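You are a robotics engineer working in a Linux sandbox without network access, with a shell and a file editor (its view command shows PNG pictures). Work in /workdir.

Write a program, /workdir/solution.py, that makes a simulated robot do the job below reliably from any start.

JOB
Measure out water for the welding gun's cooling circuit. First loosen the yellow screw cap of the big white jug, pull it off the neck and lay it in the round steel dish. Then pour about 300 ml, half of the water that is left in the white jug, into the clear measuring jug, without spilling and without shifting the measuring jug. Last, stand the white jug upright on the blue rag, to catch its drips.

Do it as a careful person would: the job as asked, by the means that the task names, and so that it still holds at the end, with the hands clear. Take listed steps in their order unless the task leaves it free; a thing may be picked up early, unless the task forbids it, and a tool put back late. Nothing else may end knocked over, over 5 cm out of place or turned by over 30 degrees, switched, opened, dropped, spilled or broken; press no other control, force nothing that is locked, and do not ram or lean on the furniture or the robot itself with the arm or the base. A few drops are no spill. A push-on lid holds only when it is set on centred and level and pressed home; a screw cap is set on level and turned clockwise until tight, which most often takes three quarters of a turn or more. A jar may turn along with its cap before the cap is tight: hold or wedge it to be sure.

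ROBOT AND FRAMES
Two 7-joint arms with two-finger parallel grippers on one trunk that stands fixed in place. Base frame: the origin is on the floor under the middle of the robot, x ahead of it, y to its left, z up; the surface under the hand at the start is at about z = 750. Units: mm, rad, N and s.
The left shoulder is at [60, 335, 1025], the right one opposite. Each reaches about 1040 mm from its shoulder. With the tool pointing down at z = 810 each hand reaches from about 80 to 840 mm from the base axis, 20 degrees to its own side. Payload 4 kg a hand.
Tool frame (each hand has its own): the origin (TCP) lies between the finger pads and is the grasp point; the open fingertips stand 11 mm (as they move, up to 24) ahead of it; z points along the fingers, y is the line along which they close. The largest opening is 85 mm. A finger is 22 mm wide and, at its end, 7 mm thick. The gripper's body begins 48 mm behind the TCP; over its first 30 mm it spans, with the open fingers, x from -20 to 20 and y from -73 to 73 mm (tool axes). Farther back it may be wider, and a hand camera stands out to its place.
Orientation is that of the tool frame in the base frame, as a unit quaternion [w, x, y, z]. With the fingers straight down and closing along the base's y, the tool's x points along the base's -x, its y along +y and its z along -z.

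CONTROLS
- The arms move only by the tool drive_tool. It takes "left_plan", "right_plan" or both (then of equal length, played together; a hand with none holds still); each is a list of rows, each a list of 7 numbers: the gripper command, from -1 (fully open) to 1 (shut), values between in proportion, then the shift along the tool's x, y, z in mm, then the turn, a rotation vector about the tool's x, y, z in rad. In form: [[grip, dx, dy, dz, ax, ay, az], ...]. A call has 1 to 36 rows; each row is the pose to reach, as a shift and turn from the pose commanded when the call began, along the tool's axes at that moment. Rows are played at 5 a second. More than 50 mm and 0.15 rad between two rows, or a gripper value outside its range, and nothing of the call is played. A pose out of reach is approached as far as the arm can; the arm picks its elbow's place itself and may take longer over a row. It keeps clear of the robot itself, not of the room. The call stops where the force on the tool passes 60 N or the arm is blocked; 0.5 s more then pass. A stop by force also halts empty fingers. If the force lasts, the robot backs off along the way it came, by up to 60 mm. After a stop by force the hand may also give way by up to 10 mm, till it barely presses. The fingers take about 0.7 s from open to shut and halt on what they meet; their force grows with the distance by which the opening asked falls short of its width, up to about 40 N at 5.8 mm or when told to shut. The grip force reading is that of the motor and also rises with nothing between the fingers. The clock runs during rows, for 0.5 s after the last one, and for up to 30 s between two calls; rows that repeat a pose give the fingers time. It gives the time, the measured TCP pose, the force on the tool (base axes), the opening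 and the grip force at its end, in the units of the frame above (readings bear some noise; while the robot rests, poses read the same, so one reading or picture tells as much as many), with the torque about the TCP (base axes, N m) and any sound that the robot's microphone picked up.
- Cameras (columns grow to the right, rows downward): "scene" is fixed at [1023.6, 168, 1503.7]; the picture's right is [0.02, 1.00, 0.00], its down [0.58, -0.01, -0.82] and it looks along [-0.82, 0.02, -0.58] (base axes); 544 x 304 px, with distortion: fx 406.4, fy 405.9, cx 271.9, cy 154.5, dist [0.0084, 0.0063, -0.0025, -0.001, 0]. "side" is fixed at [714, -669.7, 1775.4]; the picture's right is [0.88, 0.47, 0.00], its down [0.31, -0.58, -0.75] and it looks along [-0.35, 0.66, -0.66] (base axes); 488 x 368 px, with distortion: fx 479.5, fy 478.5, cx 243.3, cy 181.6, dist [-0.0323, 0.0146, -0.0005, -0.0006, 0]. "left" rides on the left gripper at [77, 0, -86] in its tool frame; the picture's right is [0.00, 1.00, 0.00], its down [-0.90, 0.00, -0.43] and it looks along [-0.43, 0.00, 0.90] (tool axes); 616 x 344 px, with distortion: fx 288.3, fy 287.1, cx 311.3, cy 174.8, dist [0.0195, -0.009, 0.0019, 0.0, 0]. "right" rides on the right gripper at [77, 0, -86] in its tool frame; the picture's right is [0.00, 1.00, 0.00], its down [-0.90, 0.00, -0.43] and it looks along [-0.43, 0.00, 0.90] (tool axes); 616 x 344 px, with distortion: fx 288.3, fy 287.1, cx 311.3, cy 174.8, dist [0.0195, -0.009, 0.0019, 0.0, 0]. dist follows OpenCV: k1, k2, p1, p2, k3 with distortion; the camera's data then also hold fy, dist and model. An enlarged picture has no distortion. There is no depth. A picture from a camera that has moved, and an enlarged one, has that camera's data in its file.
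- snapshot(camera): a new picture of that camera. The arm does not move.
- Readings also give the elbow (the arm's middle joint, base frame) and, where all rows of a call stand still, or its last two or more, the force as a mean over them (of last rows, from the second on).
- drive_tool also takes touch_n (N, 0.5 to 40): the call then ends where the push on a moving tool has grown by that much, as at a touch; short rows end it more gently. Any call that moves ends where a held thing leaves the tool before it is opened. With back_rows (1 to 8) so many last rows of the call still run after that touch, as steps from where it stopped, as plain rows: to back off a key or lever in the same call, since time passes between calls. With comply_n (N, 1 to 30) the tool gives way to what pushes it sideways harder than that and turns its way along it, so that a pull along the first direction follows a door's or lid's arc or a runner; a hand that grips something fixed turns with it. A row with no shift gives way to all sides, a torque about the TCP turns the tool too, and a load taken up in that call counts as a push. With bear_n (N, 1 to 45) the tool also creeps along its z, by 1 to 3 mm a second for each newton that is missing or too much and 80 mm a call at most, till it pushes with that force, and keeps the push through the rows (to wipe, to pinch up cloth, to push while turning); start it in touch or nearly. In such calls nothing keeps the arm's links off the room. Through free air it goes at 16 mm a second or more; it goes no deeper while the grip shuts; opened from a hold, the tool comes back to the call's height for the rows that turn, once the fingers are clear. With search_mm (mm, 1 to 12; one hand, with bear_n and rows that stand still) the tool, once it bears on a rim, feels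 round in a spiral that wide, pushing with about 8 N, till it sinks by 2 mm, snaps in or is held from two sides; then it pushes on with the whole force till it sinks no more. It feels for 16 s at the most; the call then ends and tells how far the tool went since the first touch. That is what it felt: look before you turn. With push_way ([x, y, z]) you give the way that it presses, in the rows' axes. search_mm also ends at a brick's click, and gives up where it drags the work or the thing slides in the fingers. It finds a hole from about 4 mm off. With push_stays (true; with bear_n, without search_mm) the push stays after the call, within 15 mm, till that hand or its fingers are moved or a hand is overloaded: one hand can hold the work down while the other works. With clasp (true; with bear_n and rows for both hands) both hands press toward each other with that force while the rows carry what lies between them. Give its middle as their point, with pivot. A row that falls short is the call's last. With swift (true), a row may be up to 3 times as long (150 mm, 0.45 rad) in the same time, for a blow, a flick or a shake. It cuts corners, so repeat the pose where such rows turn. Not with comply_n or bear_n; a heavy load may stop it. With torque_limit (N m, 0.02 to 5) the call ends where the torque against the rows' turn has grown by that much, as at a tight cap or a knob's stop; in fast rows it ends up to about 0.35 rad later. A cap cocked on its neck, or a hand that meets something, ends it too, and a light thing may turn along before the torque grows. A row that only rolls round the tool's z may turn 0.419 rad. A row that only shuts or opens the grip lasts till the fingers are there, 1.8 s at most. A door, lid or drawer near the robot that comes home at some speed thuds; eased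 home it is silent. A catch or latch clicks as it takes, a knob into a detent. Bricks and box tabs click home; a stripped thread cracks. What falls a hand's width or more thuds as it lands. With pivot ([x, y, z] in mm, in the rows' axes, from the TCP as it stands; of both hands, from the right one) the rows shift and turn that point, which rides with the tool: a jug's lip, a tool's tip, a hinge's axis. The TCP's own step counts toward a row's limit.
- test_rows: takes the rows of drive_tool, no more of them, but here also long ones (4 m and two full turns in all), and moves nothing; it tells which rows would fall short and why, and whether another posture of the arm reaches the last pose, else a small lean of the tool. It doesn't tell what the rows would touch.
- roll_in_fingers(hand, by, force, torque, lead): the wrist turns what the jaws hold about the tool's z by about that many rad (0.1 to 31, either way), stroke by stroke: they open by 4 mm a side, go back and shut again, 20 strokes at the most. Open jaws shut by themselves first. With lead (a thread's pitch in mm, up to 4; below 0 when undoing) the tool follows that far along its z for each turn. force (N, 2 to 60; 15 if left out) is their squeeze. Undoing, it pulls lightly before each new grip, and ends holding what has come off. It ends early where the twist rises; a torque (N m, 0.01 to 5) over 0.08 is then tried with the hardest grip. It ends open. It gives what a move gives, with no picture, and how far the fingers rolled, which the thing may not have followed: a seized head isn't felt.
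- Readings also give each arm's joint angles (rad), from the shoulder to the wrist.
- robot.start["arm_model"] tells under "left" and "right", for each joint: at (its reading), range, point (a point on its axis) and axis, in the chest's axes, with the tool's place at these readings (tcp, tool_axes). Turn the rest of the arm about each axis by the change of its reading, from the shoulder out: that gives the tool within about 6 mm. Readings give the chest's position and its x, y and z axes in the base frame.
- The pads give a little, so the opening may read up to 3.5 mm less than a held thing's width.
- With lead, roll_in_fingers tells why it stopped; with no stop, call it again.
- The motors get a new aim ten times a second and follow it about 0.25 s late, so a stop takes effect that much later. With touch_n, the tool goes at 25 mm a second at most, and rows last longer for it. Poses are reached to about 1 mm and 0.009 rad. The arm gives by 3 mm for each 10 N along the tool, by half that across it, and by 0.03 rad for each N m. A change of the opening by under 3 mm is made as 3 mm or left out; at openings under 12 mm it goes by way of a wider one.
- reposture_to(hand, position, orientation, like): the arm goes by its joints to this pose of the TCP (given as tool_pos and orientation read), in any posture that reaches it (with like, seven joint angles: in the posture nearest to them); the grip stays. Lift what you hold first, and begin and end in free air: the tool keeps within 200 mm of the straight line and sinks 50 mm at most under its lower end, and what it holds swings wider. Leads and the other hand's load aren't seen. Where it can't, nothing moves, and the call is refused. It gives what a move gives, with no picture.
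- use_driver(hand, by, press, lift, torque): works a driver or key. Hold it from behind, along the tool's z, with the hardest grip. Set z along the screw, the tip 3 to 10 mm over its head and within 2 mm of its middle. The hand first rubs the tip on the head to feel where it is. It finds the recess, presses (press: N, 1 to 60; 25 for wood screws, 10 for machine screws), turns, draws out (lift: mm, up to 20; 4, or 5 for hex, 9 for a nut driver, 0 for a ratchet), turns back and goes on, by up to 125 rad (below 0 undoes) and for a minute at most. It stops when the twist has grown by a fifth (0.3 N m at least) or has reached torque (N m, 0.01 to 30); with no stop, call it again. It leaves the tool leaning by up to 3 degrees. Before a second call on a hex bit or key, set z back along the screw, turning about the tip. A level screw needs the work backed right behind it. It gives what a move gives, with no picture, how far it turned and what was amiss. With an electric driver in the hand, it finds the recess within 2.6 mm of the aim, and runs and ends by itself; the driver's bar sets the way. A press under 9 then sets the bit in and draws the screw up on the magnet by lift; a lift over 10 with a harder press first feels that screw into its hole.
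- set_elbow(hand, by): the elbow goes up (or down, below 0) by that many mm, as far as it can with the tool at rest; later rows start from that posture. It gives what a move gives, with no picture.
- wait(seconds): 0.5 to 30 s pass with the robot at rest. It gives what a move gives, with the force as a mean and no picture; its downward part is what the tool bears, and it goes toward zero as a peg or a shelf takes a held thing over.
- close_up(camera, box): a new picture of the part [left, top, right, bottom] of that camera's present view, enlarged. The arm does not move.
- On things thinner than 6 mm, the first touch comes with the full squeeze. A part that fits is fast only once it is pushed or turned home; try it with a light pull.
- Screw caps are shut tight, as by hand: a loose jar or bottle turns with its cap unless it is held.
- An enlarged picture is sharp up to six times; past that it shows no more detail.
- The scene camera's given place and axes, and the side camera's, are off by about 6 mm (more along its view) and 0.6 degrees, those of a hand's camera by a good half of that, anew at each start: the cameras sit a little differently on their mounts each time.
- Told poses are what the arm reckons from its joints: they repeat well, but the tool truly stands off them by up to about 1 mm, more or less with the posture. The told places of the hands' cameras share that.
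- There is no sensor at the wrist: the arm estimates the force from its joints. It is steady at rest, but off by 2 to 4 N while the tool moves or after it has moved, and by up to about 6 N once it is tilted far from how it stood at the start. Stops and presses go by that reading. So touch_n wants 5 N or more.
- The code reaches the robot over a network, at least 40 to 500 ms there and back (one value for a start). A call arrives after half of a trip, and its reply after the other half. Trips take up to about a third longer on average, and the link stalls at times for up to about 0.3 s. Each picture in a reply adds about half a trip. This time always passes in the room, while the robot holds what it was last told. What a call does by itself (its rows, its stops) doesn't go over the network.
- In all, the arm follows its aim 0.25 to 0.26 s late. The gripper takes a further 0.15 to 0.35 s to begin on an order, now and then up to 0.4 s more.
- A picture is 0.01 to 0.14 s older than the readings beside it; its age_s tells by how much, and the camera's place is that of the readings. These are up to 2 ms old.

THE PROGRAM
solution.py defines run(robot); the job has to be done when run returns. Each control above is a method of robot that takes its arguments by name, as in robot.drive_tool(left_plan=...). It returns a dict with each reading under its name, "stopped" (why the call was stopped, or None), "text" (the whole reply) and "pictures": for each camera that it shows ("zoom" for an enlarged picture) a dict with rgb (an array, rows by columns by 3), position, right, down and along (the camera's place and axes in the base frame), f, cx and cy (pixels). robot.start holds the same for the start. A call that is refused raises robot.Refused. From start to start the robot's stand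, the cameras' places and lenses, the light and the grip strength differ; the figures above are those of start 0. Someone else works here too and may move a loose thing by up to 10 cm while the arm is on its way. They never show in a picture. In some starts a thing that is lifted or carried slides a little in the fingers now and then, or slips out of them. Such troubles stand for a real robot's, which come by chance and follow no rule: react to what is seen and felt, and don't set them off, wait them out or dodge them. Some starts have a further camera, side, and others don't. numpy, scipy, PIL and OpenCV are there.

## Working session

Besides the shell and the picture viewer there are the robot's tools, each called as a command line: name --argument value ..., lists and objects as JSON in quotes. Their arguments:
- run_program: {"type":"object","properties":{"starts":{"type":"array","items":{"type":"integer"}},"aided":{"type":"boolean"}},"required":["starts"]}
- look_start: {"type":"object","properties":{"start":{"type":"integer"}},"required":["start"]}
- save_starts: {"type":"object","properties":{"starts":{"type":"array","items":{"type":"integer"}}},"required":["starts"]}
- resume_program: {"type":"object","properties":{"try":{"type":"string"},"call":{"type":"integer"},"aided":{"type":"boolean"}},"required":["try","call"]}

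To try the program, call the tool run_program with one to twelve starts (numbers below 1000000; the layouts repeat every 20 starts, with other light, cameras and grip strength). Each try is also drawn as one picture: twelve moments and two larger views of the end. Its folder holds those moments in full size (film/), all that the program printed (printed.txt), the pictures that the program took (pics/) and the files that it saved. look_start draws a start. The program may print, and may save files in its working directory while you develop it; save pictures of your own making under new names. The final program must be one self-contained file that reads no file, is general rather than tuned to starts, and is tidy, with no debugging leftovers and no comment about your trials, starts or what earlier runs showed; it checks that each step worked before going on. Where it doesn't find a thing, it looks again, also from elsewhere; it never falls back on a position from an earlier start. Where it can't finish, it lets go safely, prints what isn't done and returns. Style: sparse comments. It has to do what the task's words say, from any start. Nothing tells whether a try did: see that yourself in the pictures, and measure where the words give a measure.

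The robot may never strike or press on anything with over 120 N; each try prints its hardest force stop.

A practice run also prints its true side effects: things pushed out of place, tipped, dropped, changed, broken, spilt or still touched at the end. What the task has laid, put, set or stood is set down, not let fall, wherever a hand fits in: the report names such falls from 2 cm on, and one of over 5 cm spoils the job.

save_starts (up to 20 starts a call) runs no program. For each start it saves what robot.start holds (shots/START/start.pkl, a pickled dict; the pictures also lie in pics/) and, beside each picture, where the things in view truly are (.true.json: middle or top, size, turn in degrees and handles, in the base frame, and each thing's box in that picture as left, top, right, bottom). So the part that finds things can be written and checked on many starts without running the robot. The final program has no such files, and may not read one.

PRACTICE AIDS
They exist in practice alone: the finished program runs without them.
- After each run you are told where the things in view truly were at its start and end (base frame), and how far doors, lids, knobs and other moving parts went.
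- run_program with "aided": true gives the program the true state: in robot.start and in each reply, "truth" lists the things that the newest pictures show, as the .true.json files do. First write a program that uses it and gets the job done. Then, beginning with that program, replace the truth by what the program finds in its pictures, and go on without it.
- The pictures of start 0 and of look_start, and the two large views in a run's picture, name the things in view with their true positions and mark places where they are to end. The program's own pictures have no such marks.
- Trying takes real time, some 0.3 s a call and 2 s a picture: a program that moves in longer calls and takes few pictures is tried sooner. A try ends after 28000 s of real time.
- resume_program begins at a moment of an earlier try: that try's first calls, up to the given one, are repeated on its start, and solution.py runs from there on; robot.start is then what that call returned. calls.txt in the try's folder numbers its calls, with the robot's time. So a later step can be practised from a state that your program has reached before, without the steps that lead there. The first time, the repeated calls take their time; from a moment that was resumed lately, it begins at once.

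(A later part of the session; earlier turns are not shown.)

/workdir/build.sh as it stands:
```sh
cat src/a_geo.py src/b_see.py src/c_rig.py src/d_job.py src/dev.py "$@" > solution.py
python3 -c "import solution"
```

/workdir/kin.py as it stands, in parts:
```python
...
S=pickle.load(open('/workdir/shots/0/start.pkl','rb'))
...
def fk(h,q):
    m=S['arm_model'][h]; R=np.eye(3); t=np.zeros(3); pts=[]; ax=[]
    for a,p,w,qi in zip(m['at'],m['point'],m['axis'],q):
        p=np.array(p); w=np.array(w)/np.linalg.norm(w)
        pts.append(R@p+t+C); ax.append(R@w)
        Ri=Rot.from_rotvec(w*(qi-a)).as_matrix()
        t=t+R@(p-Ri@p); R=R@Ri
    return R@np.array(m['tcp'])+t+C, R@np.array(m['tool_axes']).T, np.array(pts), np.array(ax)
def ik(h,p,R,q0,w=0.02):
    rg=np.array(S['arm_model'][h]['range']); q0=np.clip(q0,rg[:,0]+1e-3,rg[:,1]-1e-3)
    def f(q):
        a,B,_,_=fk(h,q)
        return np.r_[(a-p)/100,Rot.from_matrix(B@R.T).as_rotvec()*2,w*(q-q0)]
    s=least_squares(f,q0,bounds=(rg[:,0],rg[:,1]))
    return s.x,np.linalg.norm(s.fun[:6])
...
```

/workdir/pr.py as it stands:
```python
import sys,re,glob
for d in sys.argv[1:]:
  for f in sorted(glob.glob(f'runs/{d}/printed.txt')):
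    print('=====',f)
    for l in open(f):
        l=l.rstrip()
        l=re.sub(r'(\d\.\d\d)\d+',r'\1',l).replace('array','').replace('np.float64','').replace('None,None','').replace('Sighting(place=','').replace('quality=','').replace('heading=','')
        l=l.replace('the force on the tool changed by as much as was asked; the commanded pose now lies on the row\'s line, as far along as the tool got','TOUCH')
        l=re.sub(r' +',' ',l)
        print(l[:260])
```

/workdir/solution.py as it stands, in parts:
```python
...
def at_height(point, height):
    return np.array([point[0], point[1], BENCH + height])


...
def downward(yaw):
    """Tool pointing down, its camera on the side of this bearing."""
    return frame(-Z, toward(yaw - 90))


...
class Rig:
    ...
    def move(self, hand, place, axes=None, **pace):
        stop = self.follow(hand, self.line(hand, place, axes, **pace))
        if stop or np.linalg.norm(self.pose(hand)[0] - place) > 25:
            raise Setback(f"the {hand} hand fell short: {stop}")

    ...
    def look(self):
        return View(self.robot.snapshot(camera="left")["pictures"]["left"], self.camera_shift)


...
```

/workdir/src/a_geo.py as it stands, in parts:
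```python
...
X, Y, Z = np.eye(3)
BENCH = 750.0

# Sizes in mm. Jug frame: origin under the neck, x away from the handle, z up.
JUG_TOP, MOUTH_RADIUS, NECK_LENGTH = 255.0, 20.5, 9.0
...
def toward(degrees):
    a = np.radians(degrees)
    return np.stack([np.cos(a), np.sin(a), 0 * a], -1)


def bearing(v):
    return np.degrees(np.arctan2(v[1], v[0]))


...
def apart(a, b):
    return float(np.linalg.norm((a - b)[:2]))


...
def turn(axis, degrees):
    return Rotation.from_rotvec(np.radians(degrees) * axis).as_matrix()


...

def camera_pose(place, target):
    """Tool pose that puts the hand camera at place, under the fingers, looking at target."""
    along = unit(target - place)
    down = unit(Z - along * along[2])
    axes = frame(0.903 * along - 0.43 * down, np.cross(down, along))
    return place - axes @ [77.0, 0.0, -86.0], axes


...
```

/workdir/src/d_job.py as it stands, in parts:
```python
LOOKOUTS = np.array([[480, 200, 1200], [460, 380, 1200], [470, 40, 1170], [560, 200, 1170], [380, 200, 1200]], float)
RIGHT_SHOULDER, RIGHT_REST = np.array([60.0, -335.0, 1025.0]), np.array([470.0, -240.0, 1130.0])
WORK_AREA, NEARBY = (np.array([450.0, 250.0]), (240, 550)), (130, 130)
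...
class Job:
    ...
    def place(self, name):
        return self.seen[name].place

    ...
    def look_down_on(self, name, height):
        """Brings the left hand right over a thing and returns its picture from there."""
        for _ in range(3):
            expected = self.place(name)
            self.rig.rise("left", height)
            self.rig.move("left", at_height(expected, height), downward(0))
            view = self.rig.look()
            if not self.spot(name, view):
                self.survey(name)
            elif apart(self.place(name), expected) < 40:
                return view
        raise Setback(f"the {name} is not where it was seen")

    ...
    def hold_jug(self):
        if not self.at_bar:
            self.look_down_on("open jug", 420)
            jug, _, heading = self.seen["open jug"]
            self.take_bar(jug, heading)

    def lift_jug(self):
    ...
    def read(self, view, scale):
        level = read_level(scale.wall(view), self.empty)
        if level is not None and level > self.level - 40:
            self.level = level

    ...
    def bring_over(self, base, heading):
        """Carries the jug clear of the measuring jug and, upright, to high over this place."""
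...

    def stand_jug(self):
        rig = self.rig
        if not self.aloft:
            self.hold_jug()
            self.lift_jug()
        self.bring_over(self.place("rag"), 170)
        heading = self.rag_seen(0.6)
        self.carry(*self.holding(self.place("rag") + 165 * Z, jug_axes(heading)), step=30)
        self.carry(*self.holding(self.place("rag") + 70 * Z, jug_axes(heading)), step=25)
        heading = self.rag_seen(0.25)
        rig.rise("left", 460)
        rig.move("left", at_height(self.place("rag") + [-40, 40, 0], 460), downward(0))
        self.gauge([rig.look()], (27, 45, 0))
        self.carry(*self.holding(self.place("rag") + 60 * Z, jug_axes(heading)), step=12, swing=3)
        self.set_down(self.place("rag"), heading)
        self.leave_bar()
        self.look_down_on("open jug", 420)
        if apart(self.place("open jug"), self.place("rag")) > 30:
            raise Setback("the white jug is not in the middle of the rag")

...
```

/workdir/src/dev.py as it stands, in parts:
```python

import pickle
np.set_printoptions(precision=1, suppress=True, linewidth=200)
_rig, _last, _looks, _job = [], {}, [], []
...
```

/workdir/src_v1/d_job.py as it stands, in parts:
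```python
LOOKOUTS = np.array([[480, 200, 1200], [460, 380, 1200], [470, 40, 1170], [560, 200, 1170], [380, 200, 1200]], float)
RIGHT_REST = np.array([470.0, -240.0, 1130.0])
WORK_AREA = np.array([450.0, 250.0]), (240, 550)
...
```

```bash
cd /workdir; python3 pr.py 017_start12 | tail -50 | cut -c1-220; cat runs/017_start12/calls.txt | tail -40 | cut -c1-200
```

```text
 T 217.6 deion[411, -129, 888]1.0,1
 T 219.1 deion[413, -131, 888]1.0,0 (mouth [ 414. -131. 1009.] in hand [ -1. -0. 259.] err [-1. -0. 4.] [ 0. -0. 0.] rot [ 0. -0. 0.])
219.1 bar | w 85.3 23.9 35.4
 T 227.5 deion[414, -131, 911]2.0,1 (mouth [ 413. -133. 1032.] in hand [ -0. 1. 258.] err [-2. 0. 6.] [-3. -1. -2.] rot [-1. 0. 0.])
227.5 lifted | w 85.3 23.9 36.0
 T 230.9 deion[419, -138, 1047]1.0,13 (mouth [ 404. -115. 1165.] in hand [ 8. -16. 220.] err [ 7. -19. -32.] [ 8. 5. -3.] rot [11. 7. -1.]) shop [433, -144, 753]
230.9 lifted | w 85.3 23.9 35.1
 T 232.5 deion[417, -137, 1049]-13.0,11 (mouth [ 404. -153. 1168.] in hand [ 7. 21. 221.] err [ 7. 18. -32.] [-9. 5. 3.] rot [-6. 7. 6.])
232.5 upright | w 85.3 23.9 35.8
 T 234.6 deion[416, -136, 1049]-13.0,10 (mouth [ 403. -149. 1169.] in hand [ 9. 17. 221.] err [ 9. 14. -32.] [-7. 6. 3.] rot [-4. 7. 6.])
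238.9 spot rag ([ 433.3, -140. , 753. ]), 0.93, 0) | w 85.3 23.9 36.1
 T 241.0 deion[436, -139, 1022]-3.0,10 (mouth [ 426. -154. 1142.] in hand [ 7. 17. 222.] err [ 7. 14. -31.] [-7. 5. 3.] rot [-4. 6. 6.])
 T 242.9 deion[438, -139, 927]-3.0,10 (mouth [ 425. -151. 1047.] in hand [ 9. 14. 221.] err [ 10. 11. -32.] [-6. 6. 2.] rot [-3. 8. 5.])
245.6 spot rag ([ 433.3, -140. , 753. ]), 0.52, 0) | w 85.3 23.9 35.6
Setback: the left hand fell short: None
252.7 SETBACK stand_jug | w 85.3 23.9 35.7
 T 259.5 deion[417, -132, 924]-1.0,10 (mouth [ 406. -147. 1044.] in hand [ 7. 17. 222.] err [ 7. 14. -31.] [-7. 5. 3.] rot [-4. 7. 6.])
 stop drive_tool 262.1 stopped in row 9 (right hand): TOUCH
 T 262.1 deion[416, -131, 895]-1.0,9 (mouth [ 408. -145. 1015.] in hand [ 7. 16. 222.] err [ 7. 13. -31.] [-7. 5. 3.] rot [-4. 6. 6.]) shop [429, -143, 753]
262.1 down [ 411.5 -132.8 791. ] | w 85.3 23.9 36.5
 T 267.3 deion[419, -141, 889]2.0,2 shop [427, -138, 753]
 T 269.9 deion[418, -143, 888]-1.0,1 shop [423, -139, 753]
 T 273.0 deion[420, -144, 888]-1.0,0
287.0 spot open jug ([ 421.5, -146.8, 750. ]), (0.99), (180.0)) | w 85.3 42.4 0.2
 T 295.3 deion[419, -142, 888]0.0,1
 T 297.1 deion[421, -145, 888]-1.0,0 (mouth [ 422. -145. 1009.] in hand [ -2. -0. 259.] err [-2. -0. 4.] [-0. -0. -1.] rot [-0. -0. -1.])
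297.1 bar | w 85.3 23.9 35.9
 T 304.8 deion[423, -145, 912]-1.0,1 (mouth [ 422. -143. 1033.] in hand [ -1. -1. 258.] err [-3. -2. 6.] [-2. -1. -4.] rot [ 0. 0. -1.])
304.8 lifted | w 85.3 23.9 36.0
 T 308.2 deion[426, -145, 1044]-8.0,12 (mouth [ 414. -123. 1162.] in hand [ 5. -23. 217.] err [ 3. -26. -34.] [ 8. 4. -11.] rot [10. 6. -8.]) shop [433, -140, 753]
308.2 lifted | w 85.3 23.9 36.2
 T 309.8 deion[440, -133, 1047]-20.0,9 (mouth [ 425. -140. 1167.] in hand [ 10. 4. 219.] err [ 9. 1. -33.] [-5. 6. -6.] rot [-3. 8. -3.])
309.8 upright | w 85.3 23.9 36.1
315.6 spot rag ([ 433.3, -136.7, 753. ]), 0.95, -5) | w 85.3 23.9 35.8
 T 317.3 deion[438, -126, 1020]-16.0,8 (mouth [ 432. -110. 1140.] in hand [ 5. -23. 217.] err [ 4. -26. -34.] [ 8. 5. -11.] rot [10. 6. -8.])
 T 319.2 deion[437, -129, 926]-16.0,9 (mouth [ 423. -137. 1046.] in hand [ 10. 4. 220.] err [ 10. 1. -32.] [-5. 6. -6.] rot [-3. 8. -3.])
321.9 spot rag ([ 433.3, -135. , 753. ]), 0.48, -5) | w 85.3 23.9 35.9
Setback: the left hand fell short: None
329.0 SETBACK stand_jug | w 85.3 23.9 35.6
 T 335.3 deion[426, -137, 922]-11.0,9 (mouth [ 413. -147. 1042.] in hand [ 9. 4. 219.] err [ 8. 0. -33.] [-5. 6. -6.] rot [-3. 7. -4.])
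 stop drive_tool 337.9 stopped in row 9 (right hand): TOUCH
 T 337.9 deion[424, -137, 894]-11.0,8 (mouth [ 414. -147. 1014.] in hand [ 9. 4. 219.] err [ 9. 1. -33.] [-5. 6. -6.] rot [-2. 7. -3.]) shop [429, -138, 753]
337.9 down [ 418. -146.1 791.9] | w 85.3 23.9 35.7
 T 342.4 deion[427, -147, 889]-1.0,2 shop [425, -132, 753]
 stop drive_tool 345.3 stopped in row 9 (right hand): TOUCH
 T 345.3 deion[427, -145, 888]-1.0,1
 T 348.4 deion[430, -146, 888]-1.0,0
Setback: the left hand fell short: None
362.2 SETBACK stand_jug | w 85.3 42.4 0.0
Not done: standing the white jug on the rag
113 274.4 s drive_tool
114 277.1 s drive_tool
115 278.9 s drive_tool
116 280.8 s drive_tool
117 287.0 s drive_tool
118 287.2 s snapshot
119 289.8 s drive_tool
120 291.6 s drive_tool
121 295.3 s drive_tool
122 297.1 s drive_tool
123 303.1 s drive_tool
124 304.8 s drive_tool
125 308.2 s drive_tool
126 309.8 s drive_tool
127 311.3 s drive_tool
128 315.6 s drive_tool
129 315.9 s snapshot
130 317.3 s drive_tool
131 319.2 s drive_tool
132 320.9 s drive_tool
133 321.9 s drive_tool
134 322.1 s snapshot
135 325.2 s drive_tool
136 329.0 s drive_tool
137 334.0 s drive_tool
138 335.3 s drive_tool
139 337.9 s drive_tool
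140 339.0 s drive_tool
141 340.8 s drive_tool
142 342.4 s drive_tool
143 345.3 s drive_tool
144 348.4 s drive_tool
145 349.8 s drive_tool
146 352.6 s drive_tool
147 354.3 s drive_tool
148 356.1 s drive_tool
149 362.2 s drive_tool
150 363.3 s drive_tool
151 364.3 s drive_tool
152 365.2 s drive_tool
```

```bash
cd /workdir; cat > k6.py <<'E'
import kin
from solution import *
np.set_printoptions(precision=2,suppress=True,linewidth=170)
print(kin.S['arm_model']['left']['range'])
q0=np.array([0.3,0.4,0,0.9,0,1.9,-0.3])
for p,h in (([420,-140],420),([380,-100],460),([410,-90],420),([360,-140],420),([420,-140],380),([450,100],420),([400,0],430)):
    q,e=kin.ik('left',at_height(p,h),downward(0),q0); pts=kin.fk('left',q)[2]
    print(p,h,q,round(e,3),pts[5].round(),np.linalg.norm(pts[5]-[60,335,1025]).round())
E
python3 k6.py
```

```text
[[-3.05433, 3.05433], [-2.19911, 2.19911], [-3.05433, 3.05433], [0.03491, 2.53073], [-3.05433, 3.05433], [-2.04204, 2.04204], [-3.05433, 3.05433]]
[420, -140] 420 [ 0.91  0.79 -0.    0.26  0.    2.04 -0.92] 0.11 [ 409. -125. 1475.] 732.0
[380, -100] 460 [ 0.93  0.63 -0.    0.44  0.    2.04 -0.93] 0.076 [ 373.  -90. 1516.] 721.0
[410, -90] 420 [ 0.87  0.66 -0.    0.52  0.    1.97 -0.87] 0.0 [ 410.  -90. 1479.] 714.0
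[360, -140] 420 [ 1.    0.71  0.01  0.42 -0.01  2.01 -1.  ] 0.001 [ 360. -140. 1479.] 723.0
[420, -140] 380 [ 0.92  0.8   0.02  0.37 -0.01  1.97 -0.91] 0.001 [ 420. -140. 1439.] 726.0
[450, 100] 420 [ 0.5   0.35 -0.05  1.03  0.02  1.76 -0.54] 0.0 [ 450.  100. 1480.] 643.0
[400, 0] 430 [ 0.73  0.42 -0.07  0.9   0.03  1.83 -0.79] 0.0 [ 400.    0. 1490.] 666.0
```

```bash
cd /workdir; cp -r src src_v3; python3 - <<'E'
import re
p='src/d_job.py'; s=open(p).read()
s=s.replace('''            self.rig.move("left", at_height(expected, height), downward(0))
            view = self.rig.look()''','''            self.rig.move("left", *overlook(expected, height))
            view = self.rig.look()''')
s=s.replace('''        rig.move("left", at_height(self.place("rag") + [-40, 40, 0], 460), downward(0))''','''        rig.move("left", *overlook(self.place("rag") + [-40, 20, 0], 460))''')
s=s.replace('''        if not self.aloft:
            self.hold_jug()
            self.lift_jug()
        self.bring_over(self.place("rag"), 170)''','''        if not self.aloft:
            if self.jug_on_rag():
                return
            self.hold_jug()
            self.lift_jug()
        self.bring_over(self.place("rag"), 170)''')
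s=s.replace('''        self.look_down_on("open jug", 420)
        if apart(self.place("open jug"), self.place("rag")) > 30:
            raise''','''        if not self.jug_on_rag():
            raise''')
s=s.replace('''    def stand_jug(self):''','''    def jug_on_rag(self):
        self.look_down_on("open jug", 420)
        return apart(self.place("open jug"), self.place("rag")) < 30

    def stand_jug(self):''')
s=s.replace('''RIGHT_SHOULDER, RIGHT_REST = np.array([60.0, -335.0, 1025.0]), np.array([470.0, -240.0, 1130.0])''','''RIGHT_REST = np.array([470.0, -240.0, 1130.0])''')
open(p,'w').write(s)
p='src/a_geo.py'; s=open(p).read()
s=s.replace('''BENCH = 750.0
''','''BENCH = 750.0
LEFT_SHOULDER, RIGHT_SHOULDER = np.array([[60.0, 335.0, 1025.0], [60.0, -335.0, 1025.0]])
''')
s=s.replace('''def camera_pose(''','''def overlook(place, height):
    """Left tool pose over a place; far from the shoulder it leans, to stay in reach."""
    lean = np.clip((apart(place, LEFT_SHOULDER) - 470) / 6, 0, 35)
    return at_height(place, height), turn(toward(bearing(place - LEFT_SHOULDER) - 90), lean) @ downward(0)


def camera_pose(''')
open(p,'w').write(s)
p='src/dev.py'; s=open(p).read()
s=s.replace('''import pickle
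''','''import pickle, builtins
def print(*a):
    with open('log.txt', 'a') as f: builtins.print(*a, file=f)
    if a and str(a[0])[:3] in ('Set', 'Don', 'Not'): builtins.print(*a)
''')
open(p,'w').write(s)
s=open('pr.py').read().replace('printed.txt','log.txt'); open('pr.py','w').write(s)
E
sh build.sh; cat > k6.py <<'E'
import kin
from solution import *
np.set_printoptions(precision=2,suppress=True,linewidth=170)
q0=np.array([0.3,0.4,0,0.9,0,1.9,-0.3])
for p,h in (([433,-140],420),([393,-120],460),([510,-210],420),([470,-190],460),([433,-240],420),([393,-220],460),([360,-140],420),([450,100],420),([550,100],420),([420,630],250),([520,700],250)):
    P,A=overlook(at_height(p,0),h)
    q,e=kin.ik('left',P,A,q0); pts=kin.fk('left',q)[2]
    print(p,h,A[:,2],q,round(e,3),pts[5].round(),np.linalg.norm(pts[5]-[60,335,1025]).round())
E
python3 k6.py
```

```text
(no output)
```

```bash
cd /workdir; cat log.txt; rm log.txt
```

```text
[433, -140] 420 [ 0.23 -0.3  -0.93] [ 0.85  0.42 -0.09  1.    0.04  1.33 -0.92] 0.0 [ 361.  -48. 1456.] 650.0
[393, -120] 460 [ 0.16 -0.22 -0.96] [ 0.89  0.44 -0.08  0.8   0.04  1.63 -0.95] 0.0 [ 344.  -53. 1508.] 681.0
[510, -210] 420 [ 0.37 -0.44 -0.82] [ 0.86  0.53 -0.04  0.92  0.02  1.08 -0.88] 0.0 [ 397.  -73. 1424.] 663.0
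[470, -190] 460 [ 0.33 -0.43 -0.84] [ 0.87  0.47 -0.06  0.88  0.03  1.22 -0.92] 0.0 [ 367.  -58. 1471.] 669.0
[433, -240] 420 [ 0.31 -0.48 -0.82] [ 0.95  0.47 -0.06  1.02  0.04  1.04 -1.01] 0.001 [ 337.  -91. 1424.] 646.0
[393, -220] 460 [ 0.25 -0.42 -0.87] [ 0.98  0.46 -0.08  0.86  0.05  1.3  -1.05] 0.0 [ 315.  -89. 1479.] 672.0
[360, -140] 420 [ 0.14 -0.22 -0.96] [ 0.94  0.41 -0.11  0.98  0.05  1.49 -1.03] 0.0 [ 317.  -71. 1469.] 654.0
[450, 100] 420 [ 0.  0. -1.] [ 0.5   0.35 -0.05  1.03  0.02  1.76 -0.54] 0.0 [ 450.  100. 1480.] 643.0
[550, 100] 420 [ 0.19 -0.09 -0.98] [ 0.42  0.41 -0.02  0.96  0.01  1.55 -0.44] 0.0 [ 491.  128. 1472.] 655.0
[420, 630] 250 [ 0.  0. -1.] [-0.59  0.42  0.16  1.48 -0.07  1.25  0.76] 0.001 [ 420.  630. 1310.] 546.0
[520, 700] 250 [ 0.26  0.21 -0.94] [-0.64  0.47  0.06  1.45 -0.05  0.88  0.72] 0.001 [ 439.  636. 1292.] 552.0
```

```bash
cd /workdir; python3 - <<'E'
p='src/a_geo.py'; s=open(p).read()
s=s.replace('''    lean = np.clip((apart(place, LEFT_SHOULDER) - 470) / 6, 0, 35)
''','''    lean = np.clip((np.linalg.norm(at_height(place, height + 310) - LEFT_SHOULDER) - 660) / 4, 0, 35)
''')
open(p,'w').write(s)
E
sh build.sh; python3 k6.py; cat log.txt; rm log.txt
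```

```text
[433, -140] 420 [ 0.25 -0.32 -0.91] [ 0.84  0.4  -0.1   1.05  0.05  1.28 -0.93] 0.0 [ 355.  -41. 1453.] 641.0
[393, -120] 460 [ 0.23 -0.31 -0.92] [ 0.85  0.33 -0.14  1.01  0.06  1.41 -0.97] 0.0 [ 323.  -24. 1496.] 648.0
[510, -210] 420 [ 0.37 -0.44 -0.82] [ 0.86  0.53 -0.04  0.92  0.02  1.08 -0.88] 0.0 [ 397.  -73. 1424.] 663.0
[470, -190] 460 [ 0.35 -0.45 -0.82] [ 0.86  0.43 -0.07  0.96  0.04  1.14 -0.92] 0.0 [ 361.  -50. 1464.] 657.0
[433, -240] 420 [ 0.31 -0.48 -0.82] [ 0.95  0.47 -0.06  1.02  0.04  1.04 -1.01] 0.001 [ 337.  -91. 1424.] 646.0
[393, -220] 460 [ 0.3  -0.49 -0.82] [ 0.95  0.38 -0.12  1.04  0.06  1.11 -1.06] 0.001 [ 302.  -68. 1464.] 643.0
[360, -140] 420 [ 0.14 -0.23 -0.96] [ 0.94  0.41 -0.11  0.99  0.05  1.48 -1.03] 0.0 [ 315.  -69. 1468.] 652.0
[450, 100] 420 [ 0.  0. -1.] [ 0.5   0.35 -0.05  1.03  0.02  1.76 -0.54] 0.0 [ 450.  100. 1480.] 643.0
[550, 100] 420 [ 0.19 -0.09 -0.98] [ 0.42  0.41 -0.02  0.96  0.01  1.56 -0.44] 0.0 [ 491.  128. 1473.] 655.0
[420, 630] 250 [ 0.  0. -1.] [-0.59  0.42  0.16  1.48 -0.07  1.25  0.76] 0.001 [ 420.  630. 1310.] 546.0
[520, 700] 250 [ 0.  0. -1.] [-0.67  0.72  0.03  0.95 -0.02  1.47  0.69] 0.0 [ 520.  700. 1310.] 653.0
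```

run_program --starts '[4]' --aided true

```text
start 4: the program ran to its end; ended at 664 s after 414 calls; force stops 0; side effects: none; picture: runs/018_start4/film.png
truly, at the start (base frame, mm): deionised water jug middle [450.0, 100.0, 884.0], turned -90.0 degrees; measuring jug middle [445.0, 380.0, 822.0], turned 0.0 degrees; shop rag middle [413.0, -142.0, 753.0], its own corners [[316.0, -48.0, 753.0], [317.0, -233.0, 753.0], [503.0, -233.0, 755.0], [503.0, -48.0, 753.0]], 100% lying open; lid middle [450.0, 100.0, 1010.0], turned -90.0 degrees; marker pen middle [568.0, -140.0, 759.0], turned -95.0 degrees; worn electrode cap middle [630.0, -35.0, 761.0], turned -90.0 degrees; reinforcing bracket middle [610.0, 42.0, 775.0], turned -83.0 degrees; worn electrode cap middle [630.0, -125.0, 761.0], turned -90.0 degrees; worn electrode cap middle [650.0, -80.0, 761.0], turned -90.0 degrees
truly, at the end (base frame, mm): deionised water jug middle [460.0, 97.0, 884.0], turned -38.0 degrees; measuring jug middle [445.0, 380.0, 822.0], turned 0.0 degrees; shop rag middle [413.0, -142.0, 753.0], its own corners [[316.0, -48.0, 753.0], [317.0, -233.0, 753.0], [503.0, -233.0, 755.0], [503.0, -48.0, 753.0]], 100% lying open; lid middle [427.0, 581.0, 775.0], turned -90.0 degrees; parts dish middle [420.0, 580.0, 771.0], turned -90.0 degrees; blue air valve middle [465.0, 805.0, 832.0], turned to 0.0 degrees (shut 0.0, open 90.0); marker pen middle [568.0, -140.0, 759.0], turned -95.0 degrees; clamp switch middle [441.0, -530.0, 839.0], turned to 0.0 degrees (shut 0.0, open 60.0); green cooling water valve middle [560.0, 805.0, 832.0], turned to 0.0 degrees (shut 0.0, open 90.0); worn electrode cap middle [630.0, -125.0, 761.0], turned -90.0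 degrees; wire brush middle [575.0, 470.0, 770.0], turned -86.0 degrees; blue reset button middle [355.0, -530.0, 834.0], slid to -0.0 (shut 0.0, open 4.0); worn electrode cap middle [650.0, -80.0, 761.0], turned -90.0 degrees
truly, parts that move: clamp switch turns from 0 (shut) to 60 (open) degrees: 0 at the start, 0 to 0 on the way, 0 at the end; blue reset button slides from 0 (shut) to 4 (open) mm: -0 at the start, -0 to -0 on the way, -0 at the end; yellow toggle lever turns from 0 (shut) to 60 (open) degrees: -0.1 at the start, -0.1 to -0.1 on the way, -0.1 at the end; green cooling water valve turns from 0 (shut) to 90 (open) degrees: 0 at the start, 0 to 0 on the way, 0 at the end; blue air valve turns from 0 (shut) to 90 (open) degrees: 0 at the start, 0 to 0 on the way, 0 at the end
Setback: the white jug could not be carried: None
Setback: the white jug could not be carried: None
Setback: the white jug could not be carried: None
Setback: the white jug could not be carried: None
Setback: the white jug could not be carried: None
Not done: pouring the water, standing the white jug on the rag
```

```bash
cd /workdir; python3 pr.py 018_start4 | head -70 | cut -c1-200; ls runs/018_start4
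```

```text
===== runs/018_start4/log.txt
 T 1.6 deion[450, 100, 884]-90.0,0 measu[445, 380, 822]0.0,0 shop [413, -142, 753] lid[450, 100, 1010]-90.0,0
23.9 spot capped jug ([455.5, 97.8, 750. ]), (0.92), (90.0)) | w 85.2 85.2 0.2
23.9 spot dish ([428.3, 580.6, 750. ]), 0.89, 0.0) | w 85.2 85.2 0.2
23.9 spot measuring jug ([437. , 381.7, 750. ]), 0.75, 0.0) | w 85.2 85.2 0.2
23.9 spot rag ([ 421.7, -145. , 753. ]), 0.92, 0) | w 85.2 85.2 0.2
35.8 calibrated [-2.5 0.8 0. ] jug [449.7 100.5 750. ] heading 91.5 | w 85.2 85.2 0.0
 T 39.6 wire [575, 470, 770]-86.0,0
39.6 at cap None | w 85.2 85.2 0.1
45.3 heading after turn 151.5 0.94 | w 47.7 85.2 0.0
55.1 bar | w 47.7 23.9 36.3
 stop roll_in_fingers 92.9 it has come off its thread and is still held
 T 92.9 lid[450, 102, 1020]48.0,0 (in hand [-0. 0. 7.])
92.9 roll it has come off its thread and is still held | w 47.7 23.9 36.2
 T 95.6 lid[450, 102, 1074]48.0,0 (in hand [-0. 1. 7.])
95.6 cap off | w 47.7 23.9 35.2
 T 100.4 lid[566, 282, 1044]-90.0,0 (in hand [-1. -1. 7.]) parts[420, 580, 771]-90.0,0
 T 102.2 lid[568, 481, 1013]-90.0,0 (in hand [-1. -0. 7.])
 T 104.0 lid[428, 581, 993]-90.0,0 (in hand [-0. -1. 7.])
104.0 spot dish ([428.3, 580. , 750. ]), 0.72, 0.0) | w 47.7 23.9 35.7
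 T 106.3 lid[427, 580, 827]-90.0,0 (in hand [-1. -0. 7.])
106.3 spot dish ([424.4, 578.9, 750. ]), 0.70, 0.0) | w 47.7 23.9 36.5
 stop drive_tool 110.0 stopped in row 14 (left hand): TOUCH
 T 110.0 lid[427, 580, 778]-90.0,0 (in hand [-1. 0. 7.])
110.0 cap down [428.1 580.3 785.3] | w 47.7 23.9 35.7
 T 111.4 lid[427, 581, 775]-90.0,0
115.9 spot dish ([421.7, 579.4, 750. ]), 0.84, 0.0) | w 85.2 23.9 36.0
119.6 spot measuring jug ([433., 381., 750.]), 0.84, 0.0) | w 85.2 23.9 35.7
 T 126.5 deion[451, 101, 908]-31.0,1 (mouth [ 450. 103. 1029.] in hand [ -0. -0. 254.] err [-2. -1. 2.] [-3. -1. -4.] rot [ 0. 1. -1.])
126.5 lifted | w 85.2 23.9 35.6
 T 129.8 deion[451, 100, 1078]-31.0,1 (mouth [ 451. 102. 1199.] in hand [ -2. -0. 255.] err [-3. -1. 2.] [-2. -1. -4.] rot [ 1. 0. -1.])
129.8 lifted | w 85.2 23.9 35.2
 T 135.8 deion[509, 70, 1031]-34.0,69 (mouth [ 405. 114. 1075.] in hand [ -1. 1. 255.] err [-2. 0. 2.] [-3. -1. -3.] rot [ 0. 1. -1.])
135.8 tilted | w 85.2 23.9 35.9
135.8 spot measuring jug ([426.7, 388. , 750. ]), 0.54, 0.0) | w 85.2 23.9 35.9
 T 142.4 deion[562, 327, 1003]-36.0,69 (mouth [ 459. 373. 1046.] in hand [ -1. 0. 255.] err [-2. -1. 2.] [-3. -1. -3.] rot [ 0. 0. -1.])
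142.4 over cup [0.70, 0.70, -0.27, 1.35, -2.12, 0.03, 0.47] | w 85.2 23.9 35.6
 T 147.2 deion[563, 325, 1021]-59.0,85 (mouth [ 453. 374. 1032.] in hand [ -1. 1. 255.] err [-2. -1. 2.] [-2. -1. -3.] rot [ 0. 0. -1.])
149.2 spot measuring jug ([425. , 384.3, 750. ]), 0.57, 0.0) | w 85.2 23.9 36.0
151.8 gauge [-0.7 0. -0.7] 0.78 bar [-68.3 -3. 161.7] | w 85.2 23.9 35.9
151.8 gauge [0. 0. 0.] 0.78 bar [-68.3 -3. 161.7] | w 85.2 23.9 35.9
 T 154.1 deion[561, 326, 1005]-94.0,89 (mouth [ 449. 372. 1007.] in hand [ -2. 1. 256.] err [-2. -0. 4.] [-3. -1. -3.] rot [-0. 0. -1.])
154.1 cup from the side [425.7 388. 750. ] 0.56 | w 85.2 23.9 36.2
154.1 mouth [-3. 4.3 0. ] 0.94 | w 85.2 23.9 36.2
154.1 floor [425. 387.3 750. ] rim [[425.7 388. 894. ]] 0.42 | w 85.2 23.9 36.2
 T 156.9 deion[556, 328, 1006]178.0,98 (mouth [446. 377. 990.] in hand [ -1. -1. 255.] err [-2. -2. 3.] [-2. -1. -3.] rot [ 1. 0. -1.])
156.9 mouth [0.3 0. 0. ] 0.89 | w 85.2 23.9 35.7
156.9 strips [-0.2 14.5 31. 59. ] [4. 4. 5. 5.] | w 85.2 23.9 35.7
156.9 tilt 98.9 kept 1000 level 0 rate 1.0 target 300 missing 299 rim 0.42 [] | w 85.2 23.9 35.7
 T 158.0 deion[555, 329, 1006]176.0,99 (mouth [445. 376. 988.] in hand [ -2. 0. 256.] err [-3. -1. 4.] [-2. -2. -3.] rot [ 1. -0. -1.])
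158.0 mouth [1. 0.3 0. ] 0.93 | w 85.2 23.9 35.4
158.0 strips [35.5 69.8 30.5 59.2] [5. 4. 5. 5.] | w 85.2 23.9 35.4
158.0 tilt 100.3 kept 930 level 0 rate 1.0 target 300 missing 299 rim 0.39 [] | w 85.2 23.9 35.4
 T 159.0 deion[554, 329, 1007]171.0,101 (mouth [444. 375. 985.] in hand [ -1. 1. 255.] err [-2. 0. 4.] [-3. -1. -3.] rot [ 0. 0. -1.])
159.0 mouth [0.3 0.3 0. ] 0.91 | w 85.2 23.9 36.4
159.0 strips [ 7.2 4.5 31.5 14. ] [4. 4. 4. 4.] | w 85.2 23.9 36.4
159.0 tilt 101.9 kept 860 level 0 rate 1.0 target 300 missing 299 rim 0.41 [] | w 85.2 23.9 36.4
 T 160.1 deion[554, 329, 1009]171.0,102 (mouth [445. 375. 984.] in hand [ -1. 0. 255.] err [-2. -1. 4.] [-2. -1. -3.] rot [ 0. 0. -1.])
160.1 mouth [-0.3 5.3 0. ] 0.87 | w 85.2 23.9 35.8
160.1 strips [60.8 4.8 62.5 28.5] [5. 5. 5. 6.] | w 85.2 23.9 35.8
160.1 tilt 102.8 kept 790 level 0 rate 1.0 target 300 missing 299 rim 0.42 [] | w 85.2 23.9 35.8
161.2 mouth [-0.7 5.3 0. ] 0.89 | w 85.2 23.9 36.1
161.2 strips [22.5 5. 68. 57. ] [3. 5. 7. 4.] | w 85.2 23.9 36.1
161.2 tilt 103.2 kept 762 level 0 rate 1.0 target 300 missing 299 rim 0.41 [] | w 85.2 23.9 36.1
 T 162.2 deion[553, 329, 1010]167.0,103 (mouth [444. 374. 983.] in hand [ -2. 2. 255.] err [-2. 1. 3.] [-3. -1. -3.] rot [-0. 0. -1.])
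162.2 mouth [-0.3 4.7 0. ] 0.88 | w 85.2 23.9 35.6
162.2 strips [ 5.8 4. 30.2 30.5] [6. 9. 6. 5.] | w 85.2 23.9 35.6
162.2 tilt 104.0 kept 735 level 0 rate 1.0 target 300 missing 299 rim 0.41 [] | w 85.2 23.9 35.6
163.4 mouth [0. 5. 0.] 0.87 | w 85.2 23.9 35.9
163.4 strips [64. 23.8 31.2 56.5] [3. 5. 6. 3.] | w 85.2 23.9 35.9
calls.txt
film
film.png
log.txt
looks.pkl
pics
printed.txt
solution.pyTraceback (most recent call last):
  File "/workdir/pr.py", line 10, in <module>
    print(l[:260])
    ~~~~~^^^^^^^^^
BrokenPipeError: [Errno 32] Broken pipe
```

```bash
cd /workdir; python3 pr.py 018_start4 | sed -n '70,190p' | grep -v ' mouth \[' | cut -c1-150 | sed 's/| w.*//' | head -110
```

```text
163.4 strips [64. 23.8 31.2 56.5] [3. 5. 6. 3.] 
163.4 tilt 104.4 kept 707 level 0 rate 1.0 target 300 missing 299 rim 0.42 [] 
 T 164.5 deion[552, 329, 1009]167.0,104 (mouth [444. 376. 980.] in hand [ -1. 0. 255.] err [-2. -1. 4.] [-2. -1. -3.] rot [ 1. 0. -1.])
164.5 strips [ 8.2 3.8 32. 29.8] [5. 6. 5. 5.] 
164.5 tilt 104.9 kept 678 level 0 rate 1.0 target 300 missing 299 rim 0.41 [] 
165.5 strips [37. 36.2 64. 59.8] [4. 5. 5. 5.] 
165.5 tilt 105.6 kept 650 level 0 rate 1.0 target 300 missing 299 rim 0.41 [] 
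 T 166.6 deion[552, 330, 1011]167.0,105 (mouth [444. 376. 980.] in hand [ -1. 0. 255.] err [-2. -1. 3.] [-2. -1. -3.] rot [ 1. 0. -1.])
166.6 strips [-0.2 4.5 67.5 59. ] [6. 6. 6. 9.] 
166.6 tilt 105.9 kept 621 level 0 rate 1.0 target 300 missing 299 rim 0.39 [] 
167.7 strips [ 7.8 5. 31.8 59.2] [4. 6. 9. 6.] 
167.7 tilt 106.5 kept 593 level 0 rate 1.0 target 300 missing 299 rim 0.43 [] 
 T 168.8 deion[551, 331, 1011]166.0,106 (mouth [443. 375. 978.] in hand [ -1. 1. 255.] err [-2. 0. 3.] [-3. -1. -3.] rot [-0. 0. -1.])
168.8 strips [-0.2 3.8 63.2 49. ] [6. 5. 5. 4.] 
168.8 tilt 106.9 kept 566 level 0 rate 1.0 target 300 missing 299 rim 0.41 [] 
 T 169.9 deion[551, 331, 1012]166.0,107 (mouth [444. 374. 977.] in hand [ -2. 2. 255.] err [-3. 1. 3.] [-4. -1. -3.] rot [-1. -0. -1.])
169.9 strips [71. 5. 30.8 -0.2] [ 2. 5. 3. 10.] 
169.9 tilt 108.2 kept 537 level 0 rate 1.0 target 300 missing 299 rim 0.40 [] 
 T 171.7 deion[548, 332, 1013]165.0,107 (mouth [440. 374. 978.] in hand [ -3. 3. 255.] err [-4. 2. 4.] [-4. -2. -3.] rot [-1. -0. -1.])
171.7 strips [-0.2 4.8 31.2 28. ] [7. 6. 6. 6.] 
171.7 tilt 108.7 kept 508 level 0 rate 1.0 target 300 missing 299 rim 0.41 [] 
 T 172.8 deion[548, 332, 1012]165.0,108 (mouth [442. 376. 975.] in hand [ -2. 1. 255.] err [-2. -0. 3.] [-3. -2. -3.] rot [ 0. -0. -1.])
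172.8 strips [ 6.5 6.8 -0.2 -0.2] [22. 20. 12. 9.] 
172.8 tilt 109.5 kept 474 level 0 rate 1.0 target 300 missing 299 rim 0.38 [] 
 T 173.8 deion[548, 332, 1013]164.0,109 (mouth [443. 377. 974.] in hand [ -2. 0. 255.] err [-2. -1. 3.] [-3. -2. -3.] rot [ 0. -0. -1.])
173.8 strips [8. 8. 9. 9.8] [28. 26. 25. 29.] 
173.8 tilt 110.5 kept 439 level 34 rate 7.0 target 300 missing 258 rim 0.37 [] 
 T 175.4 deion[546, 333, 1014]164.0,110 (mouth [441. 377. 973.] in hand [ -2. 1. 255.] err [-2. -0. 3.] [-3. -1. -3.] rot [ 0. 0. -1.])
175.4 strips [ 9.8 10.2 11.2 11.2] [33. 29. 30. 32.] 
175.4 tilt 111.4 kept 405 level 50 rate 15.1 target 300 missing 232 rim 0.38 [] 
 T 176.9 deion[546, 334, 1014]163.0,112 (mouth [443. 377. 969.] in hand [ -2. 0. 255.] err [-2. -1. 3.] [-3. -2. -3.] rot [ 0. -0. -1.])
176.9 strips [15.2 15.5 15. 18.5] [39. 39. 30. 27.] 
176.9 tilt 113.5 kept 373 level 85 rate 19.2 target 300 missing 191 rim 0.36 [] 
 T 178.4 deion[544, 334, 1016]163.0,113 (mouth [441. 377. 969.] in hand [ -1. 0. 255.] err [-2. -1. 3.] [-3. -1. -3.] rot [ 0. 0. -1.])
178.4 strips [20.8 21.5 21. 21.2] [28. 33. 31. 39.] 
178.4 tilt 114.2 kept 338 level 128 rate 20.7 target 287 missing 131 rim 0.38 [549.] 
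179.5 strips [23. 27. 28. 27.2] [34. 29. 30. 44.] 
179.5 tilt 114.2 kept 298 level 173 rate 29.4 target 295 missing 85 rim 0.39 [612.] 
180.6 strips [25.5 26.8 28.8 27.5] [33. 33. 31. 44.] 
180.6 tilt 114.3 kept 268 level 173 rate 25.5 target 300 missing 97 rim 0.38 [600.] 
181.6 strips [25.8 27.5 28.8 27. ] [33. 35. 34. 47.] 
181.6 tilt 114.3 kept 236 level 174 rate 13.0 target 297 missing 109 rim 0.38 [576.] 
182.7 strips [25.5 25.8 28.2 30.5] [36. 38. 30. 47.] 
182.7 tilt 114.3 kept 208 level 172 rate 1.0 target 294 missing 121 rim 0.36 [550.] 
 T 185.4 deion[559, 326, 1004]-124.0,91 (mouth [ 446. 370. 1003.] in hand [ -2. 5. 256.] err [-2. 4. 4.] [-4. -2. -2.] rot [-1. -0. 0.])
Setback: the white jug could not be carried: None
185.4 SETBACK pour 
 T 188.9 deion[520, 168, 1031]-34.0,69 (mouth [ 416. 212. 1075.] in hand [ -2. 1. 255.] err [-2. -0. 3.] [-3. -1. -3.] rot [ 0. 0. -1.])
 T 192.9 deion[453, 105, 1082]-33.0,3 (mouth [ 451. 99. 1203.] in hand [ -0. 1. 254.] err [-1. 0. 2.] [-3. -0. -3.] rot [ 0. 1. -0.])
192.9 upright 
 T 195.3 deion[453, 106, 957]-33.0,3 (mouth [ 452. 100. 1078.] in hand [ -2. 1. 254.] err [-2. -0. 3.] [-3. -1. -3.] rot [ 0. 0. -1.])
 stop drive_tool 199.8 stopped in row 19 (right hand): TOUCH
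 T 199.8 deion[453, 105, 886]-33.0,2 (mouth [ 453. 101. 1007.] in hand [ -1. -0. 254.] err [-2. -2. 2.] [-2. -1. -3.] rot [ 1. 1. -1.])
199.8 down [448.6 99.9 749.8] 
 T 203.8 deion[454, 109, 884]-35.0,0
220.1 spot open jug ([458. , 110.9, 750. ]), (0.98), (145.5)) 
 T 230.1 deion[457, 108, 884]-32.0,0 (mouth [ 457. 108. 1005.] in hand [ -3. 6. 255.] err [-3. 6. -0.] [-0. -0. 2.] rot [-0. -0. 2.])
230.1 bar 
233.2 spot measuring jug ([433. , 380.3, 750. ]), 0.84, 0.0) 
 T 240.3 deion[458, 107, 907]-33.0,1 (mouth [ 458. 109. 1028.] in hand [ -3. 3. 254.] err [-4. 2. 2.] [-2. -1. -1.] rot [1. 0. 2.])
240.3 lifted 
 T 243.5 deion[459, 107, 1078]-33.0,1 (mouth [ 457. 106. 1199.] in hand [ -2. 6. 254.] err [-3. 5. 2.] [-3. -1. -0.] rot [-1. 0. 2.])
243.5 lifted 
 T 249.8 deion[517, 71, 1032]-25.0,69 (mouth [ 413. 115. 1075.] in hand [ -1. 4. 254.] err [-2. 3. 1.] [-2. -1. -0.] rot [1. 0. 2.])
249.8 tilted 
249.8 spot measuring jug ([427.3, 388. , 750. ]), 0.42, 0.0) 
 T 256.4 deion[562, 323, 1003]-28.0,69 (mouth [ 459. 369. 1047.] in hand [ -2. 5. 254.] err [-3. 4. 2.] [-3. -1. -0.] rot [0. 0. 2.])
256.4 over cup [0.71, 0.70, -0.25, 1.35, -2.13, 0.04, 0.46] 
 T 260.6 deion[562, 322, 1021]-29.0,85 (mouth [ 453. 373. 1032.] in hand [ -1. 3. 254.] err [-3. 2. 2.] [-2. -1. -0.] rot [1. 0. 2.])
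263.3 spot measuring jug ([425. , 384.7, 750. ]), 0.44, 0.0) 
266.5 gauge [-0.3 5.3 -1.3] 0.87 bar [-70.2 -3. 163.1] 
266.5 gauge [-0.3 0. 0. ] 0.89 bar [-69.8 -3. 163.1] 
 T 269.1 deion[560, 324, 1007]-101.0,90 (mouth [ 447. 368. 1007.] in hand [ -2. 12. 254.] err [-2. 6. 3.] [-4. 0. -0.] rot [-3. 0. 4.])
 T 269.1 deion[559, 324, 1006]-100.0,89 (mouth [ 452. 381. 1008.] in hand [ -2. -1. 255.] err [-3. -8. 4.] [ 2. -1. -3.] rot [ 3. -0. 1.])
269.1 cup from the side [425.7 385. 750. ] 0.49 
269.1 floor [425.8 384.2 750. ] rim [[425.7 385. 894. ]] 0.44 
 T 272.3 deion[553, 326, 1009]164.0,102 (mouth [446. 376. 984.] in hand [ -2. 5. 255.] err [-3. -1. 3.] [-1. -1. -2.] rot [ 0. -0. 2.])
272.3 strips [28.5 28.8 29.2 29.2] [42. 34. 37. 43.] 
272.3 tilt 102.3 kept 828 level 187 rate 1.0 target 294 missing 106 rim 0.41 [550.] 
273.4 strips [28.8 28.8 29.2 29. ] [42. 37. 39. 47.] 
273.4 tilt 102.7 kept 802 level 186 rate 1.0 target 294 missing 107 rim 0.42 [550.] 
 T 274.4 deion[552, 326, 1010]164.0,103 (mouth [445. 375. 983.] in hand [ -2. 6. 254.] err [-3. -1. 3.] [-1. -1. -2.] rot [-0. -0. 2.])
274.4 strips [28.8 28.5 29. 29. ] [40. 35. 35. 44.] 
274.4 tilt 103.2 kept 774 level 186 rate 1.0 target 294 missing 107 rim 0.42 [550.] 
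276.3 strips [28.5 28.5 29.5 29. ] [41. 33. 35. 43.] 
276.3 tilt 103.5 kept 746 level 185 rate 1.0 target 294 missing 108 rim 0.42 [550.] 
 T 277.4 deion[551, 328, 1011]162.0,104 (mouth [443. 374. 982.] in hand [ -3. 8. 255.] err [-3. 2. 3.] [-3. -1. -2.] rot [-2. -0. 2.])
277.4 strips [28.5 28.5 29. 29.2] [42. 34. 34. 43.] 
277.4 tilt 104.4 kept 712 level 185 rate 1.0 target 297 missing 111 rim 0.41 [926.] 
278.6 strips [28.5 28.5 29. 29. ] [40. 36. 35. 44.] 
278.6 tilt 104.9 kept 677 level 185 rate 1.0 target 300 missing 114 rim 0.43 [902.] 
 T 279.7 deion[550, 328, 1012]162.0,105 (mouth [443. 376. 981.] in hand [ -2. 6. 255.] err [-3. -0. 3.] [-1. -1. -2.] rot [-1. -0. 2.])
279.7 strips [28.5 28.2 29.2 29.2] [41. 34. 36. 44.] 
279.7 tilt 105.3 kept 641 level 186 rate 1.0 target 301 missing 115 rim 0.42 [880.] 
 T 280.7 deion[550, 328, 1013]161.0,106 (mouth [444. 377. 980.] in hand [ -2. 5. 255.] err [-3. -2. 3.] [-1. -1. -2.] rot [-0. -0. 2.])
280.7 strips [28.5 28.8 29.2 29. ] [41. 36. 37. 44.] 
```

```bash
cd /workdir; awk '$2>134 && $2<158' runs/018_start4/calls.txt; python3 pr.py 018_start4 | grep -E 'tilt 11[2-9]|SETB|over cup|poured' | sed 's/| w.*//' | cut -c1-120 | awk 'NR>8' | head -40
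```

```text
45 135.8 s drive_tool
46 135.9 s snapshot
47 137.0 s drive_tool
48 142.4 s drive_tool
49 147.2 s drive_tool
50 149.2 s drive_tool
51 149.3 s snapshot
52 151.8 s drive_tool
53 151.9 s snapshot
54 154.1 s drive_tool
55 154.2 s snapshot
56 156.9 s drive_tool
57 157.1 s snapshot
256.4 over cup [0.71, 0.70, -0.25, 1.35, -2.13, 0.04, 0.46] 
297.4 SETBACK pour 
372.0 over cup [0.78, 0.69, -0.13, 1.35, -1.76, 0.11, 0.04] 
411.6 SETBACK pour 
482.1 over cup [0.72, 0.7, -0.22, 1.36, -1.86, 0.07, 0.19] 
521.2 SETBACK pour 
595.1 over cup [0.70, 0.70, -0.26, 1.35, -1.81, 0.05, 0.16] 
628.4 tilt 112.2 kept 360 level 201 rate 2.8 target 325 missing 121 rim 0.40 [634.] 
629.5 tilt 112.2 kept 323 level 201 rate 4.3 target 324 missing 119 rim 0.40 [637.] 
630.6 tilt 112.2 kept 289 level 203 rate 4.1 target 323 missing 115 rim 0.41 [640.] 
631.7 tilt 112.2 kept 261 level 191 rate 1.0 target 322 missing 130 rim 0.39 [621.] 
632.8 tilt 112.2 kept 232 level 188 rate 1.0 target 322 missing 133 rim 0.39 [618.] 
635.5 SETBACK pour 
```

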